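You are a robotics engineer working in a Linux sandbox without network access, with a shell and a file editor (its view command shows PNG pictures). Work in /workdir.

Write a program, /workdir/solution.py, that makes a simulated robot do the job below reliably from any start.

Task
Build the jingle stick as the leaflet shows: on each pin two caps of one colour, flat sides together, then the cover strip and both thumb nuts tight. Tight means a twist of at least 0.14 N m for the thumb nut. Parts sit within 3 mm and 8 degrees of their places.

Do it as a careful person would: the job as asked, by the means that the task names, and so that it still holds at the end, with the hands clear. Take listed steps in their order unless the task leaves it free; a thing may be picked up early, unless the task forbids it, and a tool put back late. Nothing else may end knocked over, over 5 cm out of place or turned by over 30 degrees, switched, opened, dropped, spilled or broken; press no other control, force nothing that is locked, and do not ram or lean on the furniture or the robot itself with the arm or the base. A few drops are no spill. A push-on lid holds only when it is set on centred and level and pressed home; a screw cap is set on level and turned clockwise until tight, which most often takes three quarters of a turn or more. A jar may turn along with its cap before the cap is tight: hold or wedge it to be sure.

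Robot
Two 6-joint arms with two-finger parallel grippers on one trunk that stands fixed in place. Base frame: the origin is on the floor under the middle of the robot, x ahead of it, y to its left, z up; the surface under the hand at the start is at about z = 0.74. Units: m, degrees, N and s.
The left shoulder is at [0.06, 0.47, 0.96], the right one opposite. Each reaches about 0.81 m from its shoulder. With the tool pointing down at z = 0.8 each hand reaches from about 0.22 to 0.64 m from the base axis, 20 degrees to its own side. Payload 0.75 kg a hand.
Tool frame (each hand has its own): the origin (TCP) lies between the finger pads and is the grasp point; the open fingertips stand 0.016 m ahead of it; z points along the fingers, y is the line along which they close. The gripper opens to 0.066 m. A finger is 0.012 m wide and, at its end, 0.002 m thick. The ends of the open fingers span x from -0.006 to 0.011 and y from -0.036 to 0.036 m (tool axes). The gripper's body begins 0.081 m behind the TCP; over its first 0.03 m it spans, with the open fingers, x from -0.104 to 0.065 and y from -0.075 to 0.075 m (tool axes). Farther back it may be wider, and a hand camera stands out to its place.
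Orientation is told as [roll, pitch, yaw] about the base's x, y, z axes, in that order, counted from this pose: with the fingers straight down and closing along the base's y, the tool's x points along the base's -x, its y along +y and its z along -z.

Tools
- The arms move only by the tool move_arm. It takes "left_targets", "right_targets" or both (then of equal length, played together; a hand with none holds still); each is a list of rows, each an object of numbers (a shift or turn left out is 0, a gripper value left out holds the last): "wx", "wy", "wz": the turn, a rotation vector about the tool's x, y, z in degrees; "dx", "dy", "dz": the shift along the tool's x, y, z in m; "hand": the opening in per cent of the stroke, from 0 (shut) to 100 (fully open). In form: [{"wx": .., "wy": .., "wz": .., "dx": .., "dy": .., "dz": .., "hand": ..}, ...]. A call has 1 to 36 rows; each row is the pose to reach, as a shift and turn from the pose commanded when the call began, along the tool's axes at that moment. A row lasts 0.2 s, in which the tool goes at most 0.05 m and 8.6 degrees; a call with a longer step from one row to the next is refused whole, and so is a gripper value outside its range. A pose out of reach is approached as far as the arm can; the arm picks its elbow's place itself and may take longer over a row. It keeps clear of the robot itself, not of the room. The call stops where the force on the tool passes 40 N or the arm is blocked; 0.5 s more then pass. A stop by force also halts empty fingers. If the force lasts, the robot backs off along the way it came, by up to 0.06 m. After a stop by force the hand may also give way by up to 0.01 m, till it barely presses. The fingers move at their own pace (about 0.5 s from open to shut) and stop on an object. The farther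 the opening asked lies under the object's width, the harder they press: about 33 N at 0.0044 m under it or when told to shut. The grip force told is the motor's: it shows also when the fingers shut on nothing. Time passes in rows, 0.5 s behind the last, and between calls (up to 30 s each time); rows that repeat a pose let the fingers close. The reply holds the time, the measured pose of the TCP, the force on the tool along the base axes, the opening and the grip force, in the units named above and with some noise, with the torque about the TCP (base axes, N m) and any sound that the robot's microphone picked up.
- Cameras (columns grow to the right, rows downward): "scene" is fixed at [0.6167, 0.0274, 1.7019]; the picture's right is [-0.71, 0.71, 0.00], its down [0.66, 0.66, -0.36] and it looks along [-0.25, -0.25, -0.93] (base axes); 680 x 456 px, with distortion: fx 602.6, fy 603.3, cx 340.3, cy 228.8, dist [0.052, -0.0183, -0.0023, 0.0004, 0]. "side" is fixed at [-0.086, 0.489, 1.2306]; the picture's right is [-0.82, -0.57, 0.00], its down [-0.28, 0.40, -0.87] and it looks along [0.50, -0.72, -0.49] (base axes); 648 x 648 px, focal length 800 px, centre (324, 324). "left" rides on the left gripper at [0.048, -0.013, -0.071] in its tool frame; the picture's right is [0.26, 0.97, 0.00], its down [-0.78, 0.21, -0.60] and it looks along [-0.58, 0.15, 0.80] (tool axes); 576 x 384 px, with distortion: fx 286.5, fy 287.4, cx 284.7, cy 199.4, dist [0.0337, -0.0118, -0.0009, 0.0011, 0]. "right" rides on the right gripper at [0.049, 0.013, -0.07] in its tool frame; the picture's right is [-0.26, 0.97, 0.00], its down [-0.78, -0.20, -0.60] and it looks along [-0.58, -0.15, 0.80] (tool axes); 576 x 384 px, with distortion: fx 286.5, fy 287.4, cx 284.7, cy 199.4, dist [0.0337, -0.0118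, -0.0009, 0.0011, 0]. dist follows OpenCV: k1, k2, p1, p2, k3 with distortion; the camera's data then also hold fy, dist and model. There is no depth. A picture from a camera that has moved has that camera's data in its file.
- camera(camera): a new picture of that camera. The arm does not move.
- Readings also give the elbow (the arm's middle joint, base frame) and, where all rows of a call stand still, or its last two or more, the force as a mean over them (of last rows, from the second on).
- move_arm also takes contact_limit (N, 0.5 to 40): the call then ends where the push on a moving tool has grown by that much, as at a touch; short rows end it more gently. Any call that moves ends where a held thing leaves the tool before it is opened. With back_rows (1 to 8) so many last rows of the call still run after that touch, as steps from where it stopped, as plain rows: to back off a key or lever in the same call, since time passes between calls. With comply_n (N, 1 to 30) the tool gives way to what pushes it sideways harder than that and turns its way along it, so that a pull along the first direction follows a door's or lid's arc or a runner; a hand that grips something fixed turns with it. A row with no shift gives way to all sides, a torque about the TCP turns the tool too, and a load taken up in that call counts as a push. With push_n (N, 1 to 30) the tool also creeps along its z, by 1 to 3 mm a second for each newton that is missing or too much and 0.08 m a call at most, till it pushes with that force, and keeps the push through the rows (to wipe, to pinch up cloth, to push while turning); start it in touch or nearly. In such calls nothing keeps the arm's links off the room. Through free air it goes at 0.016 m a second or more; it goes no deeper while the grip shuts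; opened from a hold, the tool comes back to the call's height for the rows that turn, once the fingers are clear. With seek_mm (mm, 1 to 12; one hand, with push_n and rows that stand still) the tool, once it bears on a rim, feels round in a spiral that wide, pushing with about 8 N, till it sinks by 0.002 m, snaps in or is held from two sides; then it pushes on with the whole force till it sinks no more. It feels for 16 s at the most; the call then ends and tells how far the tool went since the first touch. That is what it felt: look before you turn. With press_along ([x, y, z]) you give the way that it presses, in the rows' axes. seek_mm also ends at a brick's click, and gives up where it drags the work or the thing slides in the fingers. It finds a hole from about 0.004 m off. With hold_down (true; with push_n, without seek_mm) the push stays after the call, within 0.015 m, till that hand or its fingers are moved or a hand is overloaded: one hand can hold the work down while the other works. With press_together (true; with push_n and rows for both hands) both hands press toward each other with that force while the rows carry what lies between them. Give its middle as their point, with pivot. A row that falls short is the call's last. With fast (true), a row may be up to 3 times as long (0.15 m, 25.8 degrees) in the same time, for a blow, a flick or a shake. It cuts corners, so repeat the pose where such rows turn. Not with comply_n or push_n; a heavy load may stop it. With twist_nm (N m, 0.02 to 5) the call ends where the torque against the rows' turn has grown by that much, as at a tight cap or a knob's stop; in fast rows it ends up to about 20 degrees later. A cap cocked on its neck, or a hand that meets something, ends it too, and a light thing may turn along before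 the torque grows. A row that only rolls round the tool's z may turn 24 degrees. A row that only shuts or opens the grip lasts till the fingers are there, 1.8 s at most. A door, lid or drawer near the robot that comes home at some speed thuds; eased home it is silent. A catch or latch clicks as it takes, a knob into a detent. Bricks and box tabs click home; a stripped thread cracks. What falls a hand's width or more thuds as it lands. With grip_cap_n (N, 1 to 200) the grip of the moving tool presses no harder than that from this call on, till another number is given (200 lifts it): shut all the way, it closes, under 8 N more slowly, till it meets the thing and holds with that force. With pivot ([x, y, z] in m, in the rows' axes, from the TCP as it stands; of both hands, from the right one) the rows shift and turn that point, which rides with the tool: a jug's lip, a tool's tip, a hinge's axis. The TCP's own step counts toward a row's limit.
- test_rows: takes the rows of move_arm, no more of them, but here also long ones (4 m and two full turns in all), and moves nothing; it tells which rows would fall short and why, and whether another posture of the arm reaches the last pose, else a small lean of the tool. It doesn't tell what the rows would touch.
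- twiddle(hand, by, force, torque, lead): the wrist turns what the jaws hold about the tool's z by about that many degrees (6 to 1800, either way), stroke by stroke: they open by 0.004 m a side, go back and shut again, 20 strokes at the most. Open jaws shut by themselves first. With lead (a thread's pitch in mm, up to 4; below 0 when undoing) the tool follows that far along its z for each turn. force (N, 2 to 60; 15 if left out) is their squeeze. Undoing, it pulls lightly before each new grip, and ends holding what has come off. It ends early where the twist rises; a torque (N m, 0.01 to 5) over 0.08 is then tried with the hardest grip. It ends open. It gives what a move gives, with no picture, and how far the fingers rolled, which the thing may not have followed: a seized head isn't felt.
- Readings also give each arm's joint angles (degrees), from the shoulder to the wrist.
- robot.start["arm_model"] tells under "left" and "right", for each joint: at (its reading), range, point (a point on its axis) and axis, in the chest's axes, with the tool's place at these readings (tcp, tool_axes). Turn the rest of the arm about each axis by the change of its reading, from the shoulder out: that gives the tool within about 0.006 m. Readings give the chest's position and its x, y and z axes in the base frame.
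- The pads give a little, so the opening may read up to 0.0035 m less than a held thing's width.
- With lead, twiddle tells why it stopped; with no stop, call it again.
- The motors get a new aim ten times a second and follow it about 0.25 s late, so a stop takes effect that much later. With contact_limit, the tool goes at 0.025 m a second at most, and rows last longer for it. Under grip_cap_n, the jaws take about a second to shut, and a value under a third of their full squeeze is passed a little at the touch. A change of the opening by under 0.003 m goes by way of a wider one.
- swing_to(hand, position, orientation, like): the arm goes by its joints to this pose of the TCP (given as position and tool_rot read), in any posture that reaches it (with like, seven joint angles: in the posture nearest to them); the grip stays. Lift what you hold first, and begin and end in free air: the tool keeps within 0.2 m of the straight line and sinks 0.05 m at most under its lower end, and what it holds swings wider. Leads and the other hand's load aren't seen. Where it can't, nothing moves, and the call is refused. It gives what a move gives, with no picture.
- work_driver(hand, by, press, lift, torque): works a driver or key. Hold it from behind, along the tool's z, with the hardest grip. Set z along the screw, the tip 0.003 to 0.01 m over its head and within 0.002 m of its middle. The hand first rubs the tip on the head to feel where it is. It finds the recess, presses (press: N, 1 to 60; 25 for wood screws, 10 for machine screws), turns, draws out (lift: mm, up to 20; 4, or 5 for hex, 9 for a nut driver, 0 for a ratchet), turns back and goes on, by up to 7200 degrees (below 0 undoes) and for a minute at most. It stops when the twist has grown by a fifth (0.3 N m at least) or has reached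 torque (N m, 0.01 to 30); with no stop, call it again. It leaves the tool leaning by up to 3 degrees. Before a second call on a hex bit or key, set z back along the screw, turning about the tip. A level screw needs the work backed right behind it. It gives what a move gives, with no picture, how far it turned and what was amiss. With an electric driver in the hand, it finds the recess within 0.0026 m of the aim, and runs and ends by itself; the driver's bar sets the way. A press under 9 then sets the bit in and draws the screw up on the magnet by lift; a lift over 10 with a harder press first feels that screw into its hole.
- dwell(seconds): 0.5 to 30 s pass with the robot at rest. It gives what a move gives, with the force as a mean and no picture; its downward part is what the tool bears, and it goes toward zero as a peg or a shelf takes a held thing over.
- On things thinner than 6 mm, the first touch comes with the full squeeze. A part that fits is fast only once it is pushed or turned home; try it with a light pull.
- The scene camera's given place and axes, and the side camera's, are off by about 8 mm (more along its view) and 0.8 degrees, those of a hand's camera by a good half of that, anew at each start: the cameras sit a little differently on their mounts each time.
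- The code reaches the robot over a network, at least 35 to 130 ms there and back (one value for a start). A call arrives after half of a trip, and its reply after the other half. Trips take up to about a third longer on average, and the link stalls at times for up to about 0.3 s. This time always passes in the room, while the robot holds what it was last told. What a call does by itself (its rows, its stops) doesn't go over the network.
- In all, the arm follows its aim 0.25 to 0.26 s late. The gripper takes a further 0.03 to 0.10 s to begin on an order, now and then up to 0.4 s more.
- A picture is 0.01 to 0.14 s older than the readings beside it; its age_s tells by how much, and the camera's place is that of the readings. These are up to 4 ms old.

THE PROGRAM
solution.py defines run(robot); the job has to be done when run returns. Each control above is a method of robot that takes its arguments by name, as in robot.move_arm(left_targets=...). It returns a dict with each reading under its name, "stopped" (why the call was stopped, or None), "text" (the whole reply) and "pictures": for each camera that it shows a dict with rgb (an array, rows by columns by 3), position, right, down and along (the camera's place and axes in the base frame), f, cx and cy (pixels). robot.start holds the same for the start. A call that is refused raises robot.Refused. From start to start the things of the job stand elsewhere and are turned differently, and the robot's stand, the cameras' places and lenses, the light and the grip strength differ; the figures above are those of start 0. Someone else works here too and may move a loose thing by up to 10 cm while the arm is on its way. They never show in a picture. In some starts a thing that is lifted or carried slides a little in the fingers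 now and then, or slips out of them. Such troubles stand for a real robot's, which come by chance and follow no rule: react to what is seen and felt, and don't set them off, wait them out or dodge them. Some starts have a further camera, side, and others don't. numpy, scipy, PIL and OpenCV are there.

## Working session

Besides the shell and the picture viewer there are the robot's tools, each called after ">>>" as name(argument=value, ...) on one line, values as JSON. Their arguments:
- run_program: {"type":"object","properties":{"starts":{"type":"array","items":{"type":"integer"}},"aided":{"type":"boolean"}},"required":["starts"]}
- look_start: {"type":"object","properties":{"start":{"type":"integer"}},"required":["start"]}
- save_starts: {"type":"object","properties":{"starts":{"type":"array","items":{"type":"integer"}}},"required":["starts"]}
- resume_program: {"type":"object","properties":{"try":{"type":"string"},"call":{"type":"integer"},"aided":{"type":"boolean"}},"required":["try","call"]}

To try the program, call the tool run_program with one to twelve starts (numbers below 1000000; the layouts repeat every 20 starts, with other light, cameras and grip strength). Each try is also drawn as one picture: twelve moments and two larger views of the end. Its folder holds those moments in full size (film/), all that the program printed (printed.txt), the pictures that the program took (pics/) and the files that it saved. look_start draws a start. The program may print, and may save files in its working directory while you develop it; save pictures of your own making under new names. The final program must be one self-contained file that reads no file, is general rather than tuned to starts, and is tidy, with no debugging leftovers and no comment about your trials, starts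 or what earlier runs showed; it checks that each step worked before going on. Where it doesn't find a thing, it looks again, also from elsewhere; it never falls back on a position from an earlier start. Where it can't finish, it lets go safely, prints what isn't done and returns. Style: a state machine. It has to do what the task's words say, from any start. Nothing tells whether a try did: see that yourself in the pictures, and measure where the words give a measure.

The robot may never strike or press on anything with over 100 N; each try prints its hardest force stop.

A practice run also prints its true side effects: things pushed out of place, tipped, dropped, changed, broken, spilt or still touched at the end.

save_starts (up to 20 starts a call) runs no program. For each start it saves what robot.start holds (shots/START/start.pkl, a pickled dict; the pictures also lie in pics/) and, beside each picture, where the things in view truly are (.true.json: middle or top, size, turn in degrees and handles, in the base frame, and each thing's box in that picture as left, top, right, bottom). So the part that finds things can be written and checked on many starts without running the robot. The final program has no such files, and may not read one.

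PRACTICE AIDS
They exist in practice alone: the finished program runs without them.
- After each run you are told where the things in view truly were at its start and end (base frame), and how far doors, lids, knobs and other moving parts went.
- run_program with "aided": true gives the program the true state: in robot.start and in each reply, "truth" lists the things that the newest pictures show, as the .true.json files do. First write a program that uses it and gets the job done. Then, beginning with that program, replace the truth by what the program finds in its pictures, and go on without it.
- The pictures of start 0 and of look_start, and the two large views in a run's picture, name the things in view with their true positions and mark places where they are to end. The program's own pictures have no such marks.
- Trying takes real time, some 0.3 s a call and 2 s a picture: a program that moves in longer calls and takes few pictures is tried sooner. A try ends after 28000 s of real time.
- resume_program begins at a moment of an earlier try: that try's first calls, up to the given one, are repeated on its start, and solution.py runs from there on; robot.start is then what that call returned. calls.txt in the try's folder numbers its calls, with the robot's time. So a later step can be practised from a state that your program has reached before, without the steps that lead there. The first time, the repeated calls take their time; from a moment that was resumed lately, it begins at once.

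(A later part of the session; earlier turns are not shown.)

>>> run_program(starts=[0,8,6,2])

```text
start 0: the program ran to its end; ended at 3010 s after 2004 calls; force stops 0; side effects: none; picture: runs/025_start0/film.png
truly, at the start (base frame, m): jingle paddle middle [0.423, -0.179, 0.772], turned 97.0 degrees; blue jingle cap middle [0.349, 0.04, 0.76], turned 90.0 degrees; blue jingle cap middle [0.426, -0.475, 0.76], turned 90.0 degrees; yellow jingle cap middle [0.424, 0.11, 0.76], turned 90.0 degrees; yellow jingle cap middle [0.351, -0.35, 0.76], turned 90.0 degrees; green jingle cap middle [0.351, -0.415, 0.76], turned 90.0 degrees; green jingle cap middle [0.349, 0.11, 0.76], turned 90.0 degrees; red jingle cap middle [0.351, -0.48, 0.76], turned 90.0 degrees; red jingle cap middle [0.424, 0.04, 0.76], turned 90.0 degrees; cover strip middle [0.345, -0.145, 0.76], turned -90.0 degrees; thumb nut middle [0.301, 0.194, 0.75], turned 177.0 degrees; thumb nut middle [0.279, -0.475, 0.754], turned 6.0 degrees; jingle stick project board middle [0.39, -0.175, 0.751], turned -90.0 degrees
truly, at the end (base frame, m): jingle paddle middle [0.271, -0.077, 0.772], turned 91.0 degrees; blue jingle cap middle [0.274, -0.2, 0.766], turned 122.0 degrees; blue jingle cap middle [0.274, -0.2, 0.772], turned 153.0 degrees; yellow jingle cap middle [0.273, -0.155, 0.766], turned 1.0 degrees; yellow jingle cap middle [0.273, -0.156, 0.772], turned 120.0 degrees; green jingle cap middle [0.273, -0.112, 0.766], turned 137.0 degrees; green jingle cap middle [0.273, -0.112, 0.772], turned 47.0 degrees; red jingle cap middle [0.272, -0.069, 0.766], turned 175.0 degrees; red jingle cap middle [0.271, -0.068, 0.772], turned 78.0 degrees; cover strip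 middle [0.273, -0.135, 0.783], turned -89.0 degrees; thumb nut middle [0.27, -0.026, 0.792], turned 7.0 degrees; thumb nut middle [0.273, -0.242, 0.792], turned 33.0 degrees; teal t-shirt middle [0.61, -0.678, 0.776], its own corners (two of the hem, then the upper outer ends) [[0.605, -0.599, 0.745], [0.613, -0.671, 0.745], [0.511, -0.727, 0.745], [0.686, -0.623, 0.745]], the middle of its top edge [0.587, -0.762, 0.749], 20% lying open; shirt basket middle [0.6, -0.674, 0.765], turned -180.0 degrees; jingle stick project board middle [0.39, -0.175, 0.751], turned -90.0 degrees
check_seat: the nut is not where it was
run_down: the thumb nut at the handle does not get tight
run_down: the thumb nut at the handle does not get tight
run_down: the thumb nut at the handle does not get tight
run_down: the thumb nut at the handle does not get tight
Not done: the thumb nut at the handle is not tight

start 8: the program ran to its end; ended at 1145 s after 665 calls; force stops 0; side effects: none; picture: runs/025_start8/film.png
truly, at the start (base frame, m): jingle paddle middle [0.519, -0.08, 0.772], turned -87.0 degrees; blue jingle cap middle [0.365, 0.14, 0.76], turned 90.0 degrees; blue jingle cap middle [0.44, -0.375, 0.76], turned 90.0 degrees; yellow jingle cap middle [0.44, 0.21, 0.76], turned 90.0 degrees; yellow jingle cap middle [0.365, -0.25, 0.76], turned 90.0 degrees; green jingle cap middle [0.365, -0.315, 0.76], turned 90.0 degrees; green jingle cap middle [0.365, 0.21, 0.76], turned 90.0 degrees; red jingle cap middle [0.365, -0.38, 0.76], turned 90.0 degrees; red jingle cap middle [0.44, 0.14, 0.76], turned 90.0 degrees; cover strip middle [0.36, -0.045, 0.76], turned -90.0 degrees; thumb nut middle [0.324, 0.292, 0.75], turned -56.0 degrees; thumb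 nut middle [0.32, -0.165, 0.754], turned 4.0 degrees; jingle stick project board middle [0.405, -0.075, 0.751], turned -90.0 degrees; jingle stick leaflet middle [0.702, -0.076, 0.873], turned -91.0 degrees
truly, at the end (base frame, m): jingle paddle middle [0.443, -0.09, 0.772], turned -83.0 degrees; blue jingle cap middle [0.428, 0.031, 0.766], turned 82.0 degrees; blue jingle cap middle [0.427, 0.032, 0.772], turned 157.0 degrees; yellow jingle cap middle [0.433, -0.013, 0.766], turned 53.0 degrees; yellow jingle cap middle [0.433, -0.012, 0.772], turned 127.0 degrees; green jingle cap middle [0.439, -0.056, 0.766], turned 112.0 degrees; green jingle cap middle [0.438, -0.056, 0.772], turned 111.0 degrees; red jingle cap middle [0.445, -0.099, 0.766], turned 126.0 degrees; red jingle cap middle [0.445, -0.1, 0.772], turned 50.0 degrees; cover strip middle [0.436, -0.033, 0.783], turned -83.0 degrees; thumb nut middle [0.422, 0.074, 0.792], turned -14.0 degrees; thumb nut middle [0.449, -0.14, 0.792], turned -20.0 degrees; teal t-shirt middle [0.61, -0.578, 0.776], its own corners (two of the hem, then the upper outer ends) [[0.605, -0.499, 0.745], [0.613, -0.571, 0.745], [0.511, -0.627, 0.745], [0.686, -0.523, 0.745]], the middle of its top edge [0.586, -0.662, 0.749], 20% lying open; shirt basket middle [0.6, -0.574, 0.765], turned -180.0 degrees
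place: the nut can't be brought to its place as it is held
pick: the nut is not where it was
The jingle stick is built.

start 6: the program ran to its end; ended at 186 s after 96 calls; force stops 0; side effects: none; picture: runs/025_start6/film.png
truly, at the start (base frame, m): jingle paddle middle [0.512, 0.026, 0.772], turned -92.0 degrees; blue jingle cap middle [0.36, 0.038, 0.76], turned 91.0 degrees; blue jingle cap middle [0.442, -0.476, 0.76], turned 91.0 degrees; yellow jingle cap middle [0.434, 0.109, 0.76], turned 91.0 degrees; yellow jingle cap middle [0.365, -0.352, 0.76], turned 91.0 degrees; green jingle cap middle [0.366, -0.417, 0.76], turned 91.0 degrees; green jingle cap middle [0.359, 0.108, 0.76], turned 91.0 degrees; red jingle cap middle [0.367, -0.482, 0.76], turned 91.0 degrees; red jingle cap middle [0.435, 0.039, 0.76], turned 91.0 degrees; cover strip middle [0.358, -0.147, 0.76], turned -89.0 degrees; thumb nut middle [0.293, -0.014, 0.754], turned -25.0 degrees; thumb nut middle [0.29, -0.189, 0.754], turned 52.0 degrees; jingle stick project board middle [0.403, -0.177, 0.751], turned -89.0 degrees; jingle stick leaflet middle [0.711, -0.128, 0.873], turned -86.0 degrees
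truly, at the end (base frame, m): jingle paddle middle [0.498, -0.053, 0.772], turned -89.0 degrees; blue jingle cap middle [0.495, 0.07, 0.766], turned 108.0 degrees; blue jingle cap middle [0.442, -0.476, 0.76], turned 91.0 degrees; yellow jingle cap middle [0.434, 0.109, 0.76], turned 91.0 degrees; yellow jingle cap middle [0.365, -0.352, 0.76], turned 91.0 degrees; green jingle cap middle [0.366, -0.417, 0.76], turned 91.0 degrees; green jingle cap middle [0.359, 0.108, 0.76], turned 91.0 degrees; red jingle cap middle [0.367, -0.482, 0.76], turned 91.0 degrees; red jingle cap middle [0.435, 0.039, 0.76], turned 91.0 degrees; cover strip middle [0.358, -0.147, 0.76], turned -89.0 degrees; thumb nut middle [0.293, -0.014, 0.754], turned -25.0 degrees; thumb nut middle [0.29, -0.189, 0.754], turned 52.0 degrees; teal t-shirt middle [0.609, -0.678, 0.776], its own corners (two of the hem, then the upper outer ends) [[0.605, -0.599, 0.745], [0.613, -0.671, 0.745], [0.511, -0.727, 0.745], [0.686, -0.623, 0.745]], the middle of its top edge [0.586, -0.762, 0.749], 20% lying open; shirt basket middle [0.6, -0.675, 0.765], turned -180.0 degrees; jingle stick project board middle [0.403, -0.177, 0.751], turned -89.0 degrees
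pick: a place is out of reach
pick: a place is out of reach
pick: a place is out of reach
pick: a place is out of reach
Not done: the upper blue cap is not in place; the lower yellow cap is not in place; the lower green cap is not in place; the lower red cap is not in place; the upper yellow cap is not in place; the upper green cap is not in place; the upper red cap is not in place; the cover strip is not in place; the thumb nut at the head is not in place; the thumb nut at the handle is not in place

start 2: the program ran to its end; ended at 1070 s after 625 calls; force stops 0; side effects: none; picture: runs/025_start2/film.png
truly, at the start (base frame, m): jingle paddle middle [0.455, -0.188, 0.772], turned 101.0 degrees; blue jingle cap middle [0.367, 0.041, 0.76], turned 89.0 degrees; blue jingle cap middle [0.435, -0.475, 0.76], turned 89.0 degrees; yellow jingle cap middle [0.443, 0.11, 0.76], turned 89.0 degrees; yellow jingle cap middle [0.362, -0.349, 0.76], turned 89.0 degrees; green jingle cap middle [0.361, -0.414, 0.76], turned 89.0 degrees; green jingle cap middle [0.368, 0.111, 0.76], turned 89.0 degrees; red jingle cap middle [0.36, -0.479, 0.76], turned 89.0 degrees; red jingle cap middle [0.442, 0.04, 0.76], turned 89.0 degrees; cover strip middle [0.359, -0.144, 0.76], turned -91.0 degrees; thumb nut middle [0.495, 0.02, 0.754], turned -5.0 degrees; thumb nut middle [0.291, -0.433, 0.754], turned -142.0 degrees; jingle stick project board middle [0.404, -0.175, 0.751], turned -91.0 degrees
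truly, at the end (base frame, m): jingle paddle middle [0.286, -0.015, 0.772], turned 98.0 degrees; blue jingle cap middle [0.304, -0.137, 0.766], turned 129.0 degrees; blue jingle cap middle [0.304, -0.137, 0.772], turned 164.0 degrees; yellow jingle cap middle [0.297, -0.094, 0.766], turned 56.0 degrees; yellow jingle cap middle [0.297, -0.094, 0.772], turned 129.0 degrees; green jingle cap middle [0.291, -0.051, 0.766], turned 143.0 degrees; green jingle cap middle [0.291, -0.051, 0.772], turned 68.0 degrees; red jingle cap middle [0.284, -0.007, 0.766], turned 148.0 degrees; red jingle cap middle [0.284, -0.007, 0.772], turned 67.0 degrees; cover strip middle [0.294, -0.072, 0.783], turned -82.0 degrees; thumb nut middle [0.31, -0.178, 0.792], turned 35.0 degrees; thumb nut middle [0.279, 0.035, 0.792], turned -162.0 degrees; teal t-shirt middle [0.609, -0.678, 0.776], its own corners (two of the hem, then the upper outer ends) [[0.605, -0.599, 0.745], [0.613, -0.671, 0.745], [0.511, -0.727, 0.745], [0.686, -0.623, 0.745]], the middle of its top edge [0.586, -0.762, 0.749], 20% lying open; shirt basket middle [0.6, -0.675, 0.765], turned -180.0 degrees; jingle stick project board middle [0.404, -0.175, 0.751], turned -91.0 degrees
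check_seat: the lower green cap does not sit right
pick: the fingers did not close on the green cap
pick: the nut is not where it was
check_seat: the thumb nut at the handle does not sit right
check_seat: the thumb nut at the handle does not sit right
The jingle stick is built.
```

```bash
cd /workdir; ls; wc -l src/*.py; cat dev/tr.sh
```

```text
__pycache__
dev
pics
runs
shots
solution.py
src
src_v1
src_v2
src_v3
start0
v
   227 src/10_base.py
   194 src/20_view.py
   265 src/30_arm.py
   165 src/35_fit.py
   199 src/40_calib.py
   370 src/50_world.py
   183 src/55_plan.py
   459 src/60_job.py
  2062 total
#!/bin/sh
# tr.sh RUN from to [regex]
awk -v a=$2 -v b=$3 '$1>=a && $1<=b' /workdir/runs/$1/trace.txt | grep -E "${4:-.}" | sed 's/\.0000//g' | cut -c1-${W:-200}
```

```bash
cd /workdir; cat src/60_job.py
```

```text
# ----------------------------------------------------------------------------------------------------------------------
# The job: a state machine. Each state is a method that returns the next one.
# ----------------------------------------------------------------------------------------------------------------------

class Job:
    WIDE_LOOKS = ((0.32, 0.3, -12), (0.5, 0.3, 5), (0.48, 0.05, 20), (0.32, 0.02, -5))
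    CLOSE_LOOKS = ((0, -12, 0.30), (55, -12, 0.24), (100, 0, 0.19), (20, 0, 0.16), (0, 22, 0.19), (-25, -20, 0.19),
                   (-60, -10, 0.22), (-100, 0, 0.19), (0, 10, 0.17))
    # For each kind of part: how exactly it is aimed, how far it may lean, how far its pin leads in, how deep it is tried.
    THREADING = {"cap": (0.7 * MM, 0.025, 2 * MM, 4 * MM), "strip": (0.5 * MM, 0.008, 1 * MM, 6 * MM),
                 "nut": (0.5 * MM, 0.02, 1 * MM, 1.5 * MM)}
    SECOND_TRIES = np.array([0, 0, 1.3, -1.3, 0, 2.4, -2.4]) * MM
    MOST_SETBACKS, MOST_REPEATS = 24, 3
    WRIST_SWING = np.radians(140)
    TIGHT = 0.14

    def __init__(self, robot):
        self.robot = robot
        self.arms = [Arm(robot, side) for side in SIDES]
        self.bench = Bench()
        self.planner = Planner(self.bench, self.arms)
        self.setbacks, self.failed = [], None
        self.seat = self.part = self.grip = self.spot = self.arm = self.held = None
        self.strokes = self.wrist_friction = 0

    def run(self, state):
        while state:
            checkpoint(self, state.__name__)
            note("==", state.__name__, self.part, self.seat and self.seat.name)
            try:
                state = state()
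            except Setback as setback:
                print(f"{state.__name__}: {setback}")
                note("SETBACK", setback)
                self.failed = state
                self.setbacks.append(str(setback))
                hopeless = len(self.setbacks) > self.MOST_SETBACKS or self.setbacks.count(str(setback)) > self.MOST_REPEATS
                state = self.finish if hopeless else self.recover

    # Looking round

    def use(self, arm):
        """Makes way for one arm."""
        for other in self.arms:
            if other is not arm:
                other.park()
        return arm

    def look_from(self, arm, pose):
        """A picture from a pose, or None if the hand can't be there."""
        points = pose.at(hand_points(STROKE))
        if arm.posture(pose) is None or self.bench.clearance(points, self.bench.columns()) < 0.015:
            return None
        if self.bench.board and self.bench.elbow_room(points) < 0.005:
            return None
        self.use(arm).travel(pose, overhead, STROKE)
        return arm.look()

    def look_at(self, point, distance, spin=0.0, arms=None):
        """A picture of a point, by the nearest arm that can take it, or None."""
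        for arm in arms or sorted(self.arms, key=lambda arm: length(point - arm.chain.shoulder)):
            for tilt in np.radians([0, 15, -12, 30]):
                view = self.look_from(arm, arm.look_pose(point, arm.bearing(point) + spin, tilt, distance))
                if view:
                    return view
        return None

    def sweep(self, shift=(0.0, 0.0)):
        """Wide pictures of the table."""
        for arm in self.arms:
            for x, y, tilt in self.WIDE_LOOKS:
                point = np.array([x + shift[0], (y + shift[1]) * arm.sign, MAT_Z])
                view = self.look_from(arm, arm.look_pose(point, 0.0, np.radians(tilt), 0.36))
                if view:
                    yield view

    def survey(self):
        """Calibrates both arms on what they see, and finds the parts."""
        bench, views = self.bench, list(self.sweep())
        bench.board = find_board(views)
        for arm in self.arms[::-1]:
            marks = np.array([mark["place"] for mark in calibrate(self.arms, views)[0]])
            if len(marks) < 5 or not bench.board:
                bench.board = None
                raise Setback("the kit was not seen")
            marks = marks[np.argsort(np.linalg.norm(marks - arm.chain.shoulder, axis=1))]
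            targets = [marks[:4].mean(0), marks[4:10].mean(0), marks[:8].mean(0)]
            for k, (spin, tilt, distance) in enumerate(self.CLOSE_LOOKS):
                poses = (arm.look_pose(target, arm.bearing(target) + arm.sign * np.radians(spin), np.radians(tilt), distance)
                         for target in (targets[k % 2], targets[2], targets[0]))
                views += [view for view in [next(filter(None, (self.look_from(arm, pose) for pose in poses)), None)] if view]
        misses = calibrate(self.arms, views)[1]
        note("calibration", {side: (len(m), round(float(np.median(m)), 2)) for side, m in misses.items()})
        bench.board = find_board(views) or bench.board
        for part in [bench.paddle] + bench.loose:
            if not bench.identify(part, views):
                part.pose = Pose(bench.board.p)
        bench.note_pedestals()
        return self.choose

    def search(self):
        """Looks for a lost part: where it was, round about there, and then all over the table."""
        part = self.part
        near, distance = np.r_[part.pose.p[:2], MAT_Z], 0.2 if part.round else 0.3

        def views():
            yield self.look_at(near, distance)
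            yield self.look_at(near, distance + 0.07, 1.2)
            for angle in np.arange(0.0, 6.0, np.pi / 2):
                yield self.look_at(near + 0.11 * heading(angle), distance + 0.03, -0.5)
            yield from self.sweep()
            yield from self.sweep((0.05, 0.17))

        if not any(self.bench.identify(part, [view]) for view in views() if view):
            raise Setback(f"the {part} was not found")
        return self.choose

    # Deciding

    def choose(self):
        """Decides on the next step."""
        bench, planner = self.bench, self.planner
        self.seat = self.spot = None
        if bench.paddle.lost:
            self.part = bench.paddle
            return self.search
        move = not planner.workable() and planner.paddle_move()
        if move:
            self.part, (self.grip, self.spot) = bench.paddle, move
            return self.pick
        self.seat = next((seat for seat in bench.seats if not seat.part), None)
        if self.seat:
            return self.fetch
        self.seat = next((seat for seat in bench.seats if seat.kind == "nut" and not seat.tight), None)
        return self.hold_paddle if self.seat else self.finish

    def fetch(self):
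        """Decides which part fills the next seat, and how it gets there."""
        bench, planner, seat = self.bench, self.planner, self.seat
        target = bench.seat_pose(seat)
        parts = [part for part in bench.loose if part.suits(seat) and not part.seat]
        ready = [part for part in parts if not part.lost and (part.kind != "cap" or part.flat_up == seat.flat_up)]
        for part in ready:
            if bench.sits(seat, part.pose):
                bench.fill(seat, part, part.pose)
                return self.choose
        routes = [(grip, part) for part in ready if (grip := planner.route(part, part.pose, target))]
        if routes:
            self.grip, self.part = min(routes, key=lambda route: route[0].cost)
            return self.pick
        for self.part in ready:
            detour = planner.detour(self.part, target)
            if detour:
                self.grip, self.spot = detour
                return self.pick
        for self.part in parts:
            if self.part.lost:
                return self.search
        print(f"there is no way to bring {seat.name} to its place")
        return self.finish

    # Taking a part

    def pick(self):
        bench, part, grip = self.bench, self.part, self.grip
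        arm = self.arm = self.use(grip.arm)
        planned, views = part.pose, []
        note("grip", arm.side, np.degrees(grip.yaw), np.degrees(grip.tilt), grip.cost, self.spot and self.spot.p)

        def grasp():
            return self.planner.grasp(part, part.pose, grip.yaw, grip.tilt)

        back, up = (0.03, 0.06) if part.round else (0.06, 0.09)
        lookouts = (grasp().shifted(up * UP - share * back * heading(grip.yaw)) for share in (1, 0.5, 0))
        arm.travel(next((pose for pose in lookouts if arm.posture(pose) is not None), grasp().shifted(0.04 * UP)),
                   overhead, part.opening)
        for height in (0.024 if part is not bench.paddle else 0.035, 0.012):
            views.append(arm.look())
            bench.measure(part, views)
            if length(part.pose.p - planned.p) > 0.012 or angle_between(part.pose.R[:, 2], planned.R[:, 2]) % 3.0 > 0.3:
                return self.choose
            arm.line(grasp().shifted(height * UP))
        arm.settle(grasp().shifted(0.012 * UP), 2 * MM, 3 * MM, 0.02)
        arm.line(grasp(), 0.004)
        arm.settle(grasp(), 1.2 * MM, 0.8 * MM, 0.02, 5)
        note("grasp miss", grasp().local(arm.tool.p) / MM, arm.force)
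        arm.grip(0.0)
        note("width", arm.width, arm.squeeze)
        if abs(arm.width - part.width) > 0.003:
            part.lost = True
            raise Setback(f"the fingers did not close on the {part}")
        self.held = arm.tool.inverse() @ part.pose
        self.held.p[1] = 0.0
        arm.lift(0.028)
        self.look_in_hand()
        return self.set_down if self.spot else self.place

    def look_in_hand(self):
        """Checks that the part is still held and measures how. Gives the picture, with the part left out."""
        arm, part = self.arm, self.part
        view = arm.look()
        snug = (0.0012, 0.0006, 0.0006, 0.02, 0.03, 0.01)
        loose = (0.004, 0.002, 0.004, 0.05, 0.2, 0.05) if part.round else (0.004, 0.001, 0.003, 0.03, 0.05, 0.02)
        fit, slid = (Fit(self.bench.outlines(part), self.held, [view], spread, 0.004, [view.tool]) for spread in (snug, loose))
        note("costs", fit.cost, slid.cost)
        fit = slid if slid.cost < fit.cost - 25 else fit
        note("in hand", fit.pose.p / MM, "slid", (fit.pose.p - self.held.p) / MM, np.degrees(turn_of(fit.pose.R @ self.held.R.T)), fit.met[0], fit.shown[0], arm.width, arm.squeeze)
        if abs(arm.width - part.width) > 0.003 or fit.support() < 0.45:
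            raise Setback(f"the {part} is not in the hand as it was")
        self.held = fit.pose
        view.hide(part.hull(view.tool @ self.held, 0.002))
        return view

    def held_upright(self):
        return self.held if (self.arm.tool @ self.held).R[2, 2] >= 0 else self.held @ FLIP

    def carry(self, pose):
        """Carries the held part low, but over everything on the way."""
        bench, columns = self.bench, self.bench.columns(self.part)
        points = np.concatenate([self.part.hull(self.held), hand_points(self.part.width)])

        def floor(tool):
            beyond = bench.inside_board(tool.p[None])[0] < 0
            return tool.p[2] + (0.05 if beyond else 0.016) - bench.headroom(tool.at(points), columns, 0.02)

        self.arm.travel(pose, floor)

    def over(self, target, height, held=None, keep=True):
        """The tool pose that holds the part at a height over target: with keep, the one nearest to the present pose."""
        held = held or self.held_upright()
        if keep:
            spin = turn_of(target.R.T @ self.arm.tool.R @ held.R)[2]
            tool = target @ spun(spin if self.part.round else np.pi * np.round(spin / np.pi)) @ held.inverse()
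        else:
            stance = self.planner.stance(self.arm, self.part, held, target)
            if not stance:
                raise Setback(f"the {self.part} can't be brought to its place as it is held")
            tool = stance[1]
        return tool.shifted(height * UP)

    def let_go(self):
        """Opens the fingers a little, and lifts them clear."""
        arm, part = self.arm, self.part
        self.bench.put(part, arm.tool @ self.held)
        self.held = None
        arm.grip(part.width + 0.009)
        arm.lift(0.045)

    # Putting a part in place

    def sight_paddle(self):
        """Measures the paddle and the held part in one picture. The strip would hide the paddle, so it is held aside."""
        bench, arm, seat = self.bench, self.arm, self.seat
        above = self.over(bench.seat_pose(seat), seat.entry + 0.016, keep=False)
        back = -heading(tool_yaw(above))
        asides = [above.shifted(0.09 * back + side * 0.045 * np.cross(UP, back)) for side in (arm.sign, -arm.sign)]
        self.carry(next((pose for pose in asides if not self.part.round and arm.posture(pose) is not None), above))
        bench.measure(bench.paddle, [self.look_in_hand()])
        if length(arm.tool.p - self.over(bench.seat_pose(seat), seat.entry + 0.016).p) > 0.01:
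            self.carry(self.over(bench.seat_pose(seat), seat.entry + 0.012))
            self.look_in_hand()

    def place(self):
        """Threads a part onto its pin or studs. Where it lands on top of them instead, it is lifted and aimed anew, a
        little nearer to the camera or farther from it, which is what a picture tells least well."""
        bench, arm, part, seat = self.bench, self.arm, self.part, self.seat
        within, lean, lead, depth = self.THREADING[part.kind]
        holes = [[x, 0, 0] for x in STUD_X] if part is bench.strip else [[0, 0, 0]]
        for shift in self.SECOND_TRIES:
            self.sight_paddle()
            target = bench.seat_pose(seat).shifted(shift * heading(tool_yaw(arm.tool)))
            arm.line(self.over(target, seat.entry + 0.007), 0.004)
            sunk = arm.thread(self.over(target, seat.entry - lead), within, lean, depth)
            note("thread", sunk, (target.inverse() @ arm.tool @ self.held).p / MM - [0, 0, seat.entry / MM], arm.force)
            self.look_in_hand()
            height = target.local((arm.tool @ self.held).at(holes))[:, 2].max()
            if (height < seat.entry - lead - 0.002 if part.kind == "cap" else sunk or part.kind == "nut"):
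                down = self.over(bench.seat_pose(seat), 0.0005)
                gap = bench.headroom(down.at(hand_points(part.width)[:12]), bench.surroundings(part, target)[0], 0.003)
                down = down.shifted(UP * shortfall(gap, 0.002, 1.0))
                arm.glide(down.p)
                note("down miss", (arm.tool.p - down.p) / MM, arm.force)
                if arm.tool.p[2] < down.p[2] + 0.0055:
                    self.let_go()
                    return self.check_seat
            arm.lift(seat.entry + 0.012 - target.local((arm.tool @ self.held).p)[2])
        raise Setback(f"{seat.name} does not go on")

    def check_seat(self):
        """Looks whether the part that was let go sits where it should."""
        bench, arm, part, seat = self.bench, self.arm, self.part, self.seat
        bench.put(part, Pose(bench.seat_pose(seat).p, part.pose.R))
        views = [arm.look()]
        across = wrapped(tool_yaw(arm.tool) - arm.bearing(part.pose.p))
        second = self.look_at(part.pose.p, 0.16 if part.round else 0.24, across - np.copysign(1.2, across), [arm])
        views += [second] if second else []
        bench.measure(bench.paddle, views)
        bench.put(part, Pose(bench.seat_pose(seat).p, part.pose.R))
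        bench.measure(part, views)
        note("seated", bench.seat_pose(seat).local(part.pose.p) / MM, np.degrees(part.pose.lean))
        if not bench.sits(seat, part.pose):
            raise Setback(f"{seat.name} does not sit right")
        bench.fill(seat, part, part.pose)
        return self.choose

    def set_down(self):
        """Lays the held part on a free place of the mat."""
        bench, arm, part = self.bench, self.arm, self.part
        held = self.planner.tippable(self.held_upright())
        spots = ([self.spot] if self.spot else []) + self.planner.staging(part, [arm], arm.tool.p)[:40]
        spot = next((spot for spot in spots if self.planner.stance(arm, part, held, spot)), None)
        if not spot:
            raise Setback(f"there is no place to put the {part} down")
        self.carry(self.over(spot, 0.025, held, keep=False))
        with suppress(Setback):
            self.look_in_hand()
        down = self.over(spot, 0.0, self.planner.tippable(self.held_upright()))
        points = down.at(np.concatenate([part.hull(self.held), hand_points(part.width)]))
        down = down.shifted(UP * (MAT_Z + 0.0005 - points[:, 2].min()))
        arm.line(down.shifted(0.008 * UP), 0.006)
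        arm.line(down, 0.003)
        arm.settle(down, 3 * MM, 0.8 * MM, 0.03, 2)
        self.let_go()
        bench.put(part, levelled(Pose(spot.p, part.pose.R)))
        part.lost = True
        return self.search

    # Screwing the nuts down

    def hold_paddle(self):
        """One hand takes hold of the paddle's far end, leaning away from the hand that will turn the nut."""
        bench, paddle, x = self.bench, self.bench.paddle, self.seat.place[0]
        arms = self.planner.turners(paddle.pose)[0]
        self.arm, holder = arms if x < 0 else arms[::-1]
        self.part, yaw = self.seat.part, paddle.pose.yaw + np.pi * (x < 0)

        def grasp():
            return self.planner.grasp(paddle, paddle.pose, yaw, np.radians(25), -np.sign(x) * 0.104)

        self.use(holder).travel(grasp().shifted(0.075 * UP), overhead, paddle.opening)
        bench.measure(paddle, [holder.look()])
        holder.settle(grasp().shifted(0.045 * UP), 1.5 * MM, 3 * MM, 0.02)
        holder.line(grasp(), 0.005)
        holder.settle(grasp(), 1.0 * MM, 1.0 * MM, 0.015)
        holder.grip(0.0)
        note("holder", holder.width, holder.squeeze)
        if abs(holder.width - paddle.width) > 0.003:
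            raise Setback("the fingers did not close on the paddle")
        self.strokes = 0
        nut = self.seat.part.pose.p
        R = tool_attitude(self.arm.bearing(nut))
        self.arm.travel(Pose(nut + 0.05 * UP, R), overhead, self.part.opening)
        self.arm.roll(np.radians(20), 0.1)
        self.wrist_friction = self.arm.twist
        note("wrist friction", self.wrist_friction)
        return self.run_down

    def regrip_nut(self, wrist):
        """Turns the open hand back to a wrist angle and grips the nut with the wrist's axis on the stud's."""
        arm, seat = self.arm, self.seat
        arm.grip(self.part.width + 0.014)
        arm.roll(wrist - arm.wrist, 0.4)
        sunk = min(self.strokes * self.WRIST_SWING / np.pi * PITCH, NUT_TRAVEL)
        guess = Pose(np.r_[self.part.pose.p[:2], self.bench.seat_pose(seat).p[2] - sunk])
        for _ in range(2):
            fit = Fit(nut_outlines, guess, [arm.look()], (0.004, 0.004, 0.001, 0.01, 0.01, 0), 0.005)
            note("nut", fit.pose.p, fit.met[0], fit.shown[0])
            if fit.support() < 0.6:
                self.bench.empty(seat)
                raise Setback(f"{seat.name} is not on its stud")
            self.part.pose = Pose(fit.pose.p)
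            tool = Pose(fit.pose.p + 0.0142 * UP, tool_attitude(tool_yaw(arm.tool)))
            if arm.tool.p[2] < tool.p[2] + 0.015:
                break
            arm.line(tool.shifted(0.012 * UP))
        arm.settle(tool, 0.8 * MM, 1.0 * MM, 0.015)
        arm.grip(0.0)
        if abs(arm.width - self.part.width) > 0.002:
            raise Setback(f"the fingers did not close on {seat.name}")

    def run_down(self):
        """One stroke of the wrist, until the nut meets the strip."""
        self.regrip_nut(-self.WRIST_SWING)
        stopped = self.arm.roll(2 * self.WRIST_SWING, 0.25, twist_nm=0.12)
        note("stroke", self.strokes, np.degrees(self.arm.q[5]), self.arm.twist, self.arm.force, self.arm.width)
        self.strokes += 1
        if self.strokes > 16:
            raise Setback(f"{self.seat.name} does not get tight")
        return self.tighten if stopped or self.strokes > 9 else self.run_down

    def tighten(self):
        """Turns on in small steps until the twist is well beyond what is asked."""
        arm, twists = self.arm, [0.0]
        self.regrip_nut(min(arm.wrist, 0.0))
        while len(twists) < 20 and min(twists[-2:]) < 1.6 * self.TIGHT:
            arm.roll(np.radians(4), 0.1)
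            twists.append(arm.twist - self.wrist_friction)
        note("twists", np.array(twists), arm.width)
        return self.check_nut if sorted(twists)[-2] > 1.3 * self.TIGHT else self.run_down

    def check_nut(self):
        """Lets go of everything, and looks whether the nut is down on the strip."""
        bench, seat, part = self.bench, self.seat, self.part
        self.withdraw()
        views = [self.look_at(part.pose.p, 0.16, spin, [self.arm]) for spin in (-0.7, 0.7)]
        views = [view for view in views if view] or [self.arm.look()]
        bench.measure(bench.paddle, views)
        bench.measure(part, views)
        pose = part.pose
        bench.fill(seat, part, pose)
        note("nut home", bench.paddle.pose.local(pose.p) / MM, np.degrees(pose.lean))
        if bench.paddle.pose.local(pose.p)[2] > NUT_HOME + 0.0022:
            raise Setback(f"{seat.name} is stuck above the strip")
        seat.tight = True
        return self.choose

    # Setbacks and the end

    def withdraw(self):
        """Opens each hand that is down among the parts and carries nothing, and lifts it clear."""
        for arm in sorted(self.arms, key=lambda arm: arm is not self.arm):
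            height = overhead(None) - 0.02 - arm.tool.p[2]
            if height > 0.005 and not (self.held and arm is self.arm):
                arm.grip(min(arm.width + 0.012, STROKE))
                arm.lift(height)

    def recover(self):
        """Gets the hands clear, and notes what became of a part that was being carried."""
        arm, part = self.arm, self.part
        self.spot = None
        if self.held:
            arm.grip(0.0)
            if arm.width > part.width - 0.012 and self.failed != self.set_down:
                arm.lift(0.025)
                return self.set_down
            self.let_go()
            part.lost = True
        self.withdraw()
        return self.choose if self.bench.board else self.survey

    def finish(self):
        """Lets go, takes the hands away, and tells what is not done."""
        try:
            if self.held:
                self.let_go()
            self.withdraw()
            for arm in self.arms:
                arm.park()
        except Setback as setback:
            print(f"the hands may not be clear: {setback}")
        left = [f"{seat.name} is not {'tight' if seat.part else 'in place'}" for seat in self.bench.seats
                if not seat.part or (seat.kind == "nut" and not seat.tight)]
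        print("Not done: " + "; ".join(left) if left else "The jingle stick is built.")
        return None


def run(robot):
    job = Job(robot)
    job.run(job.survey)
```

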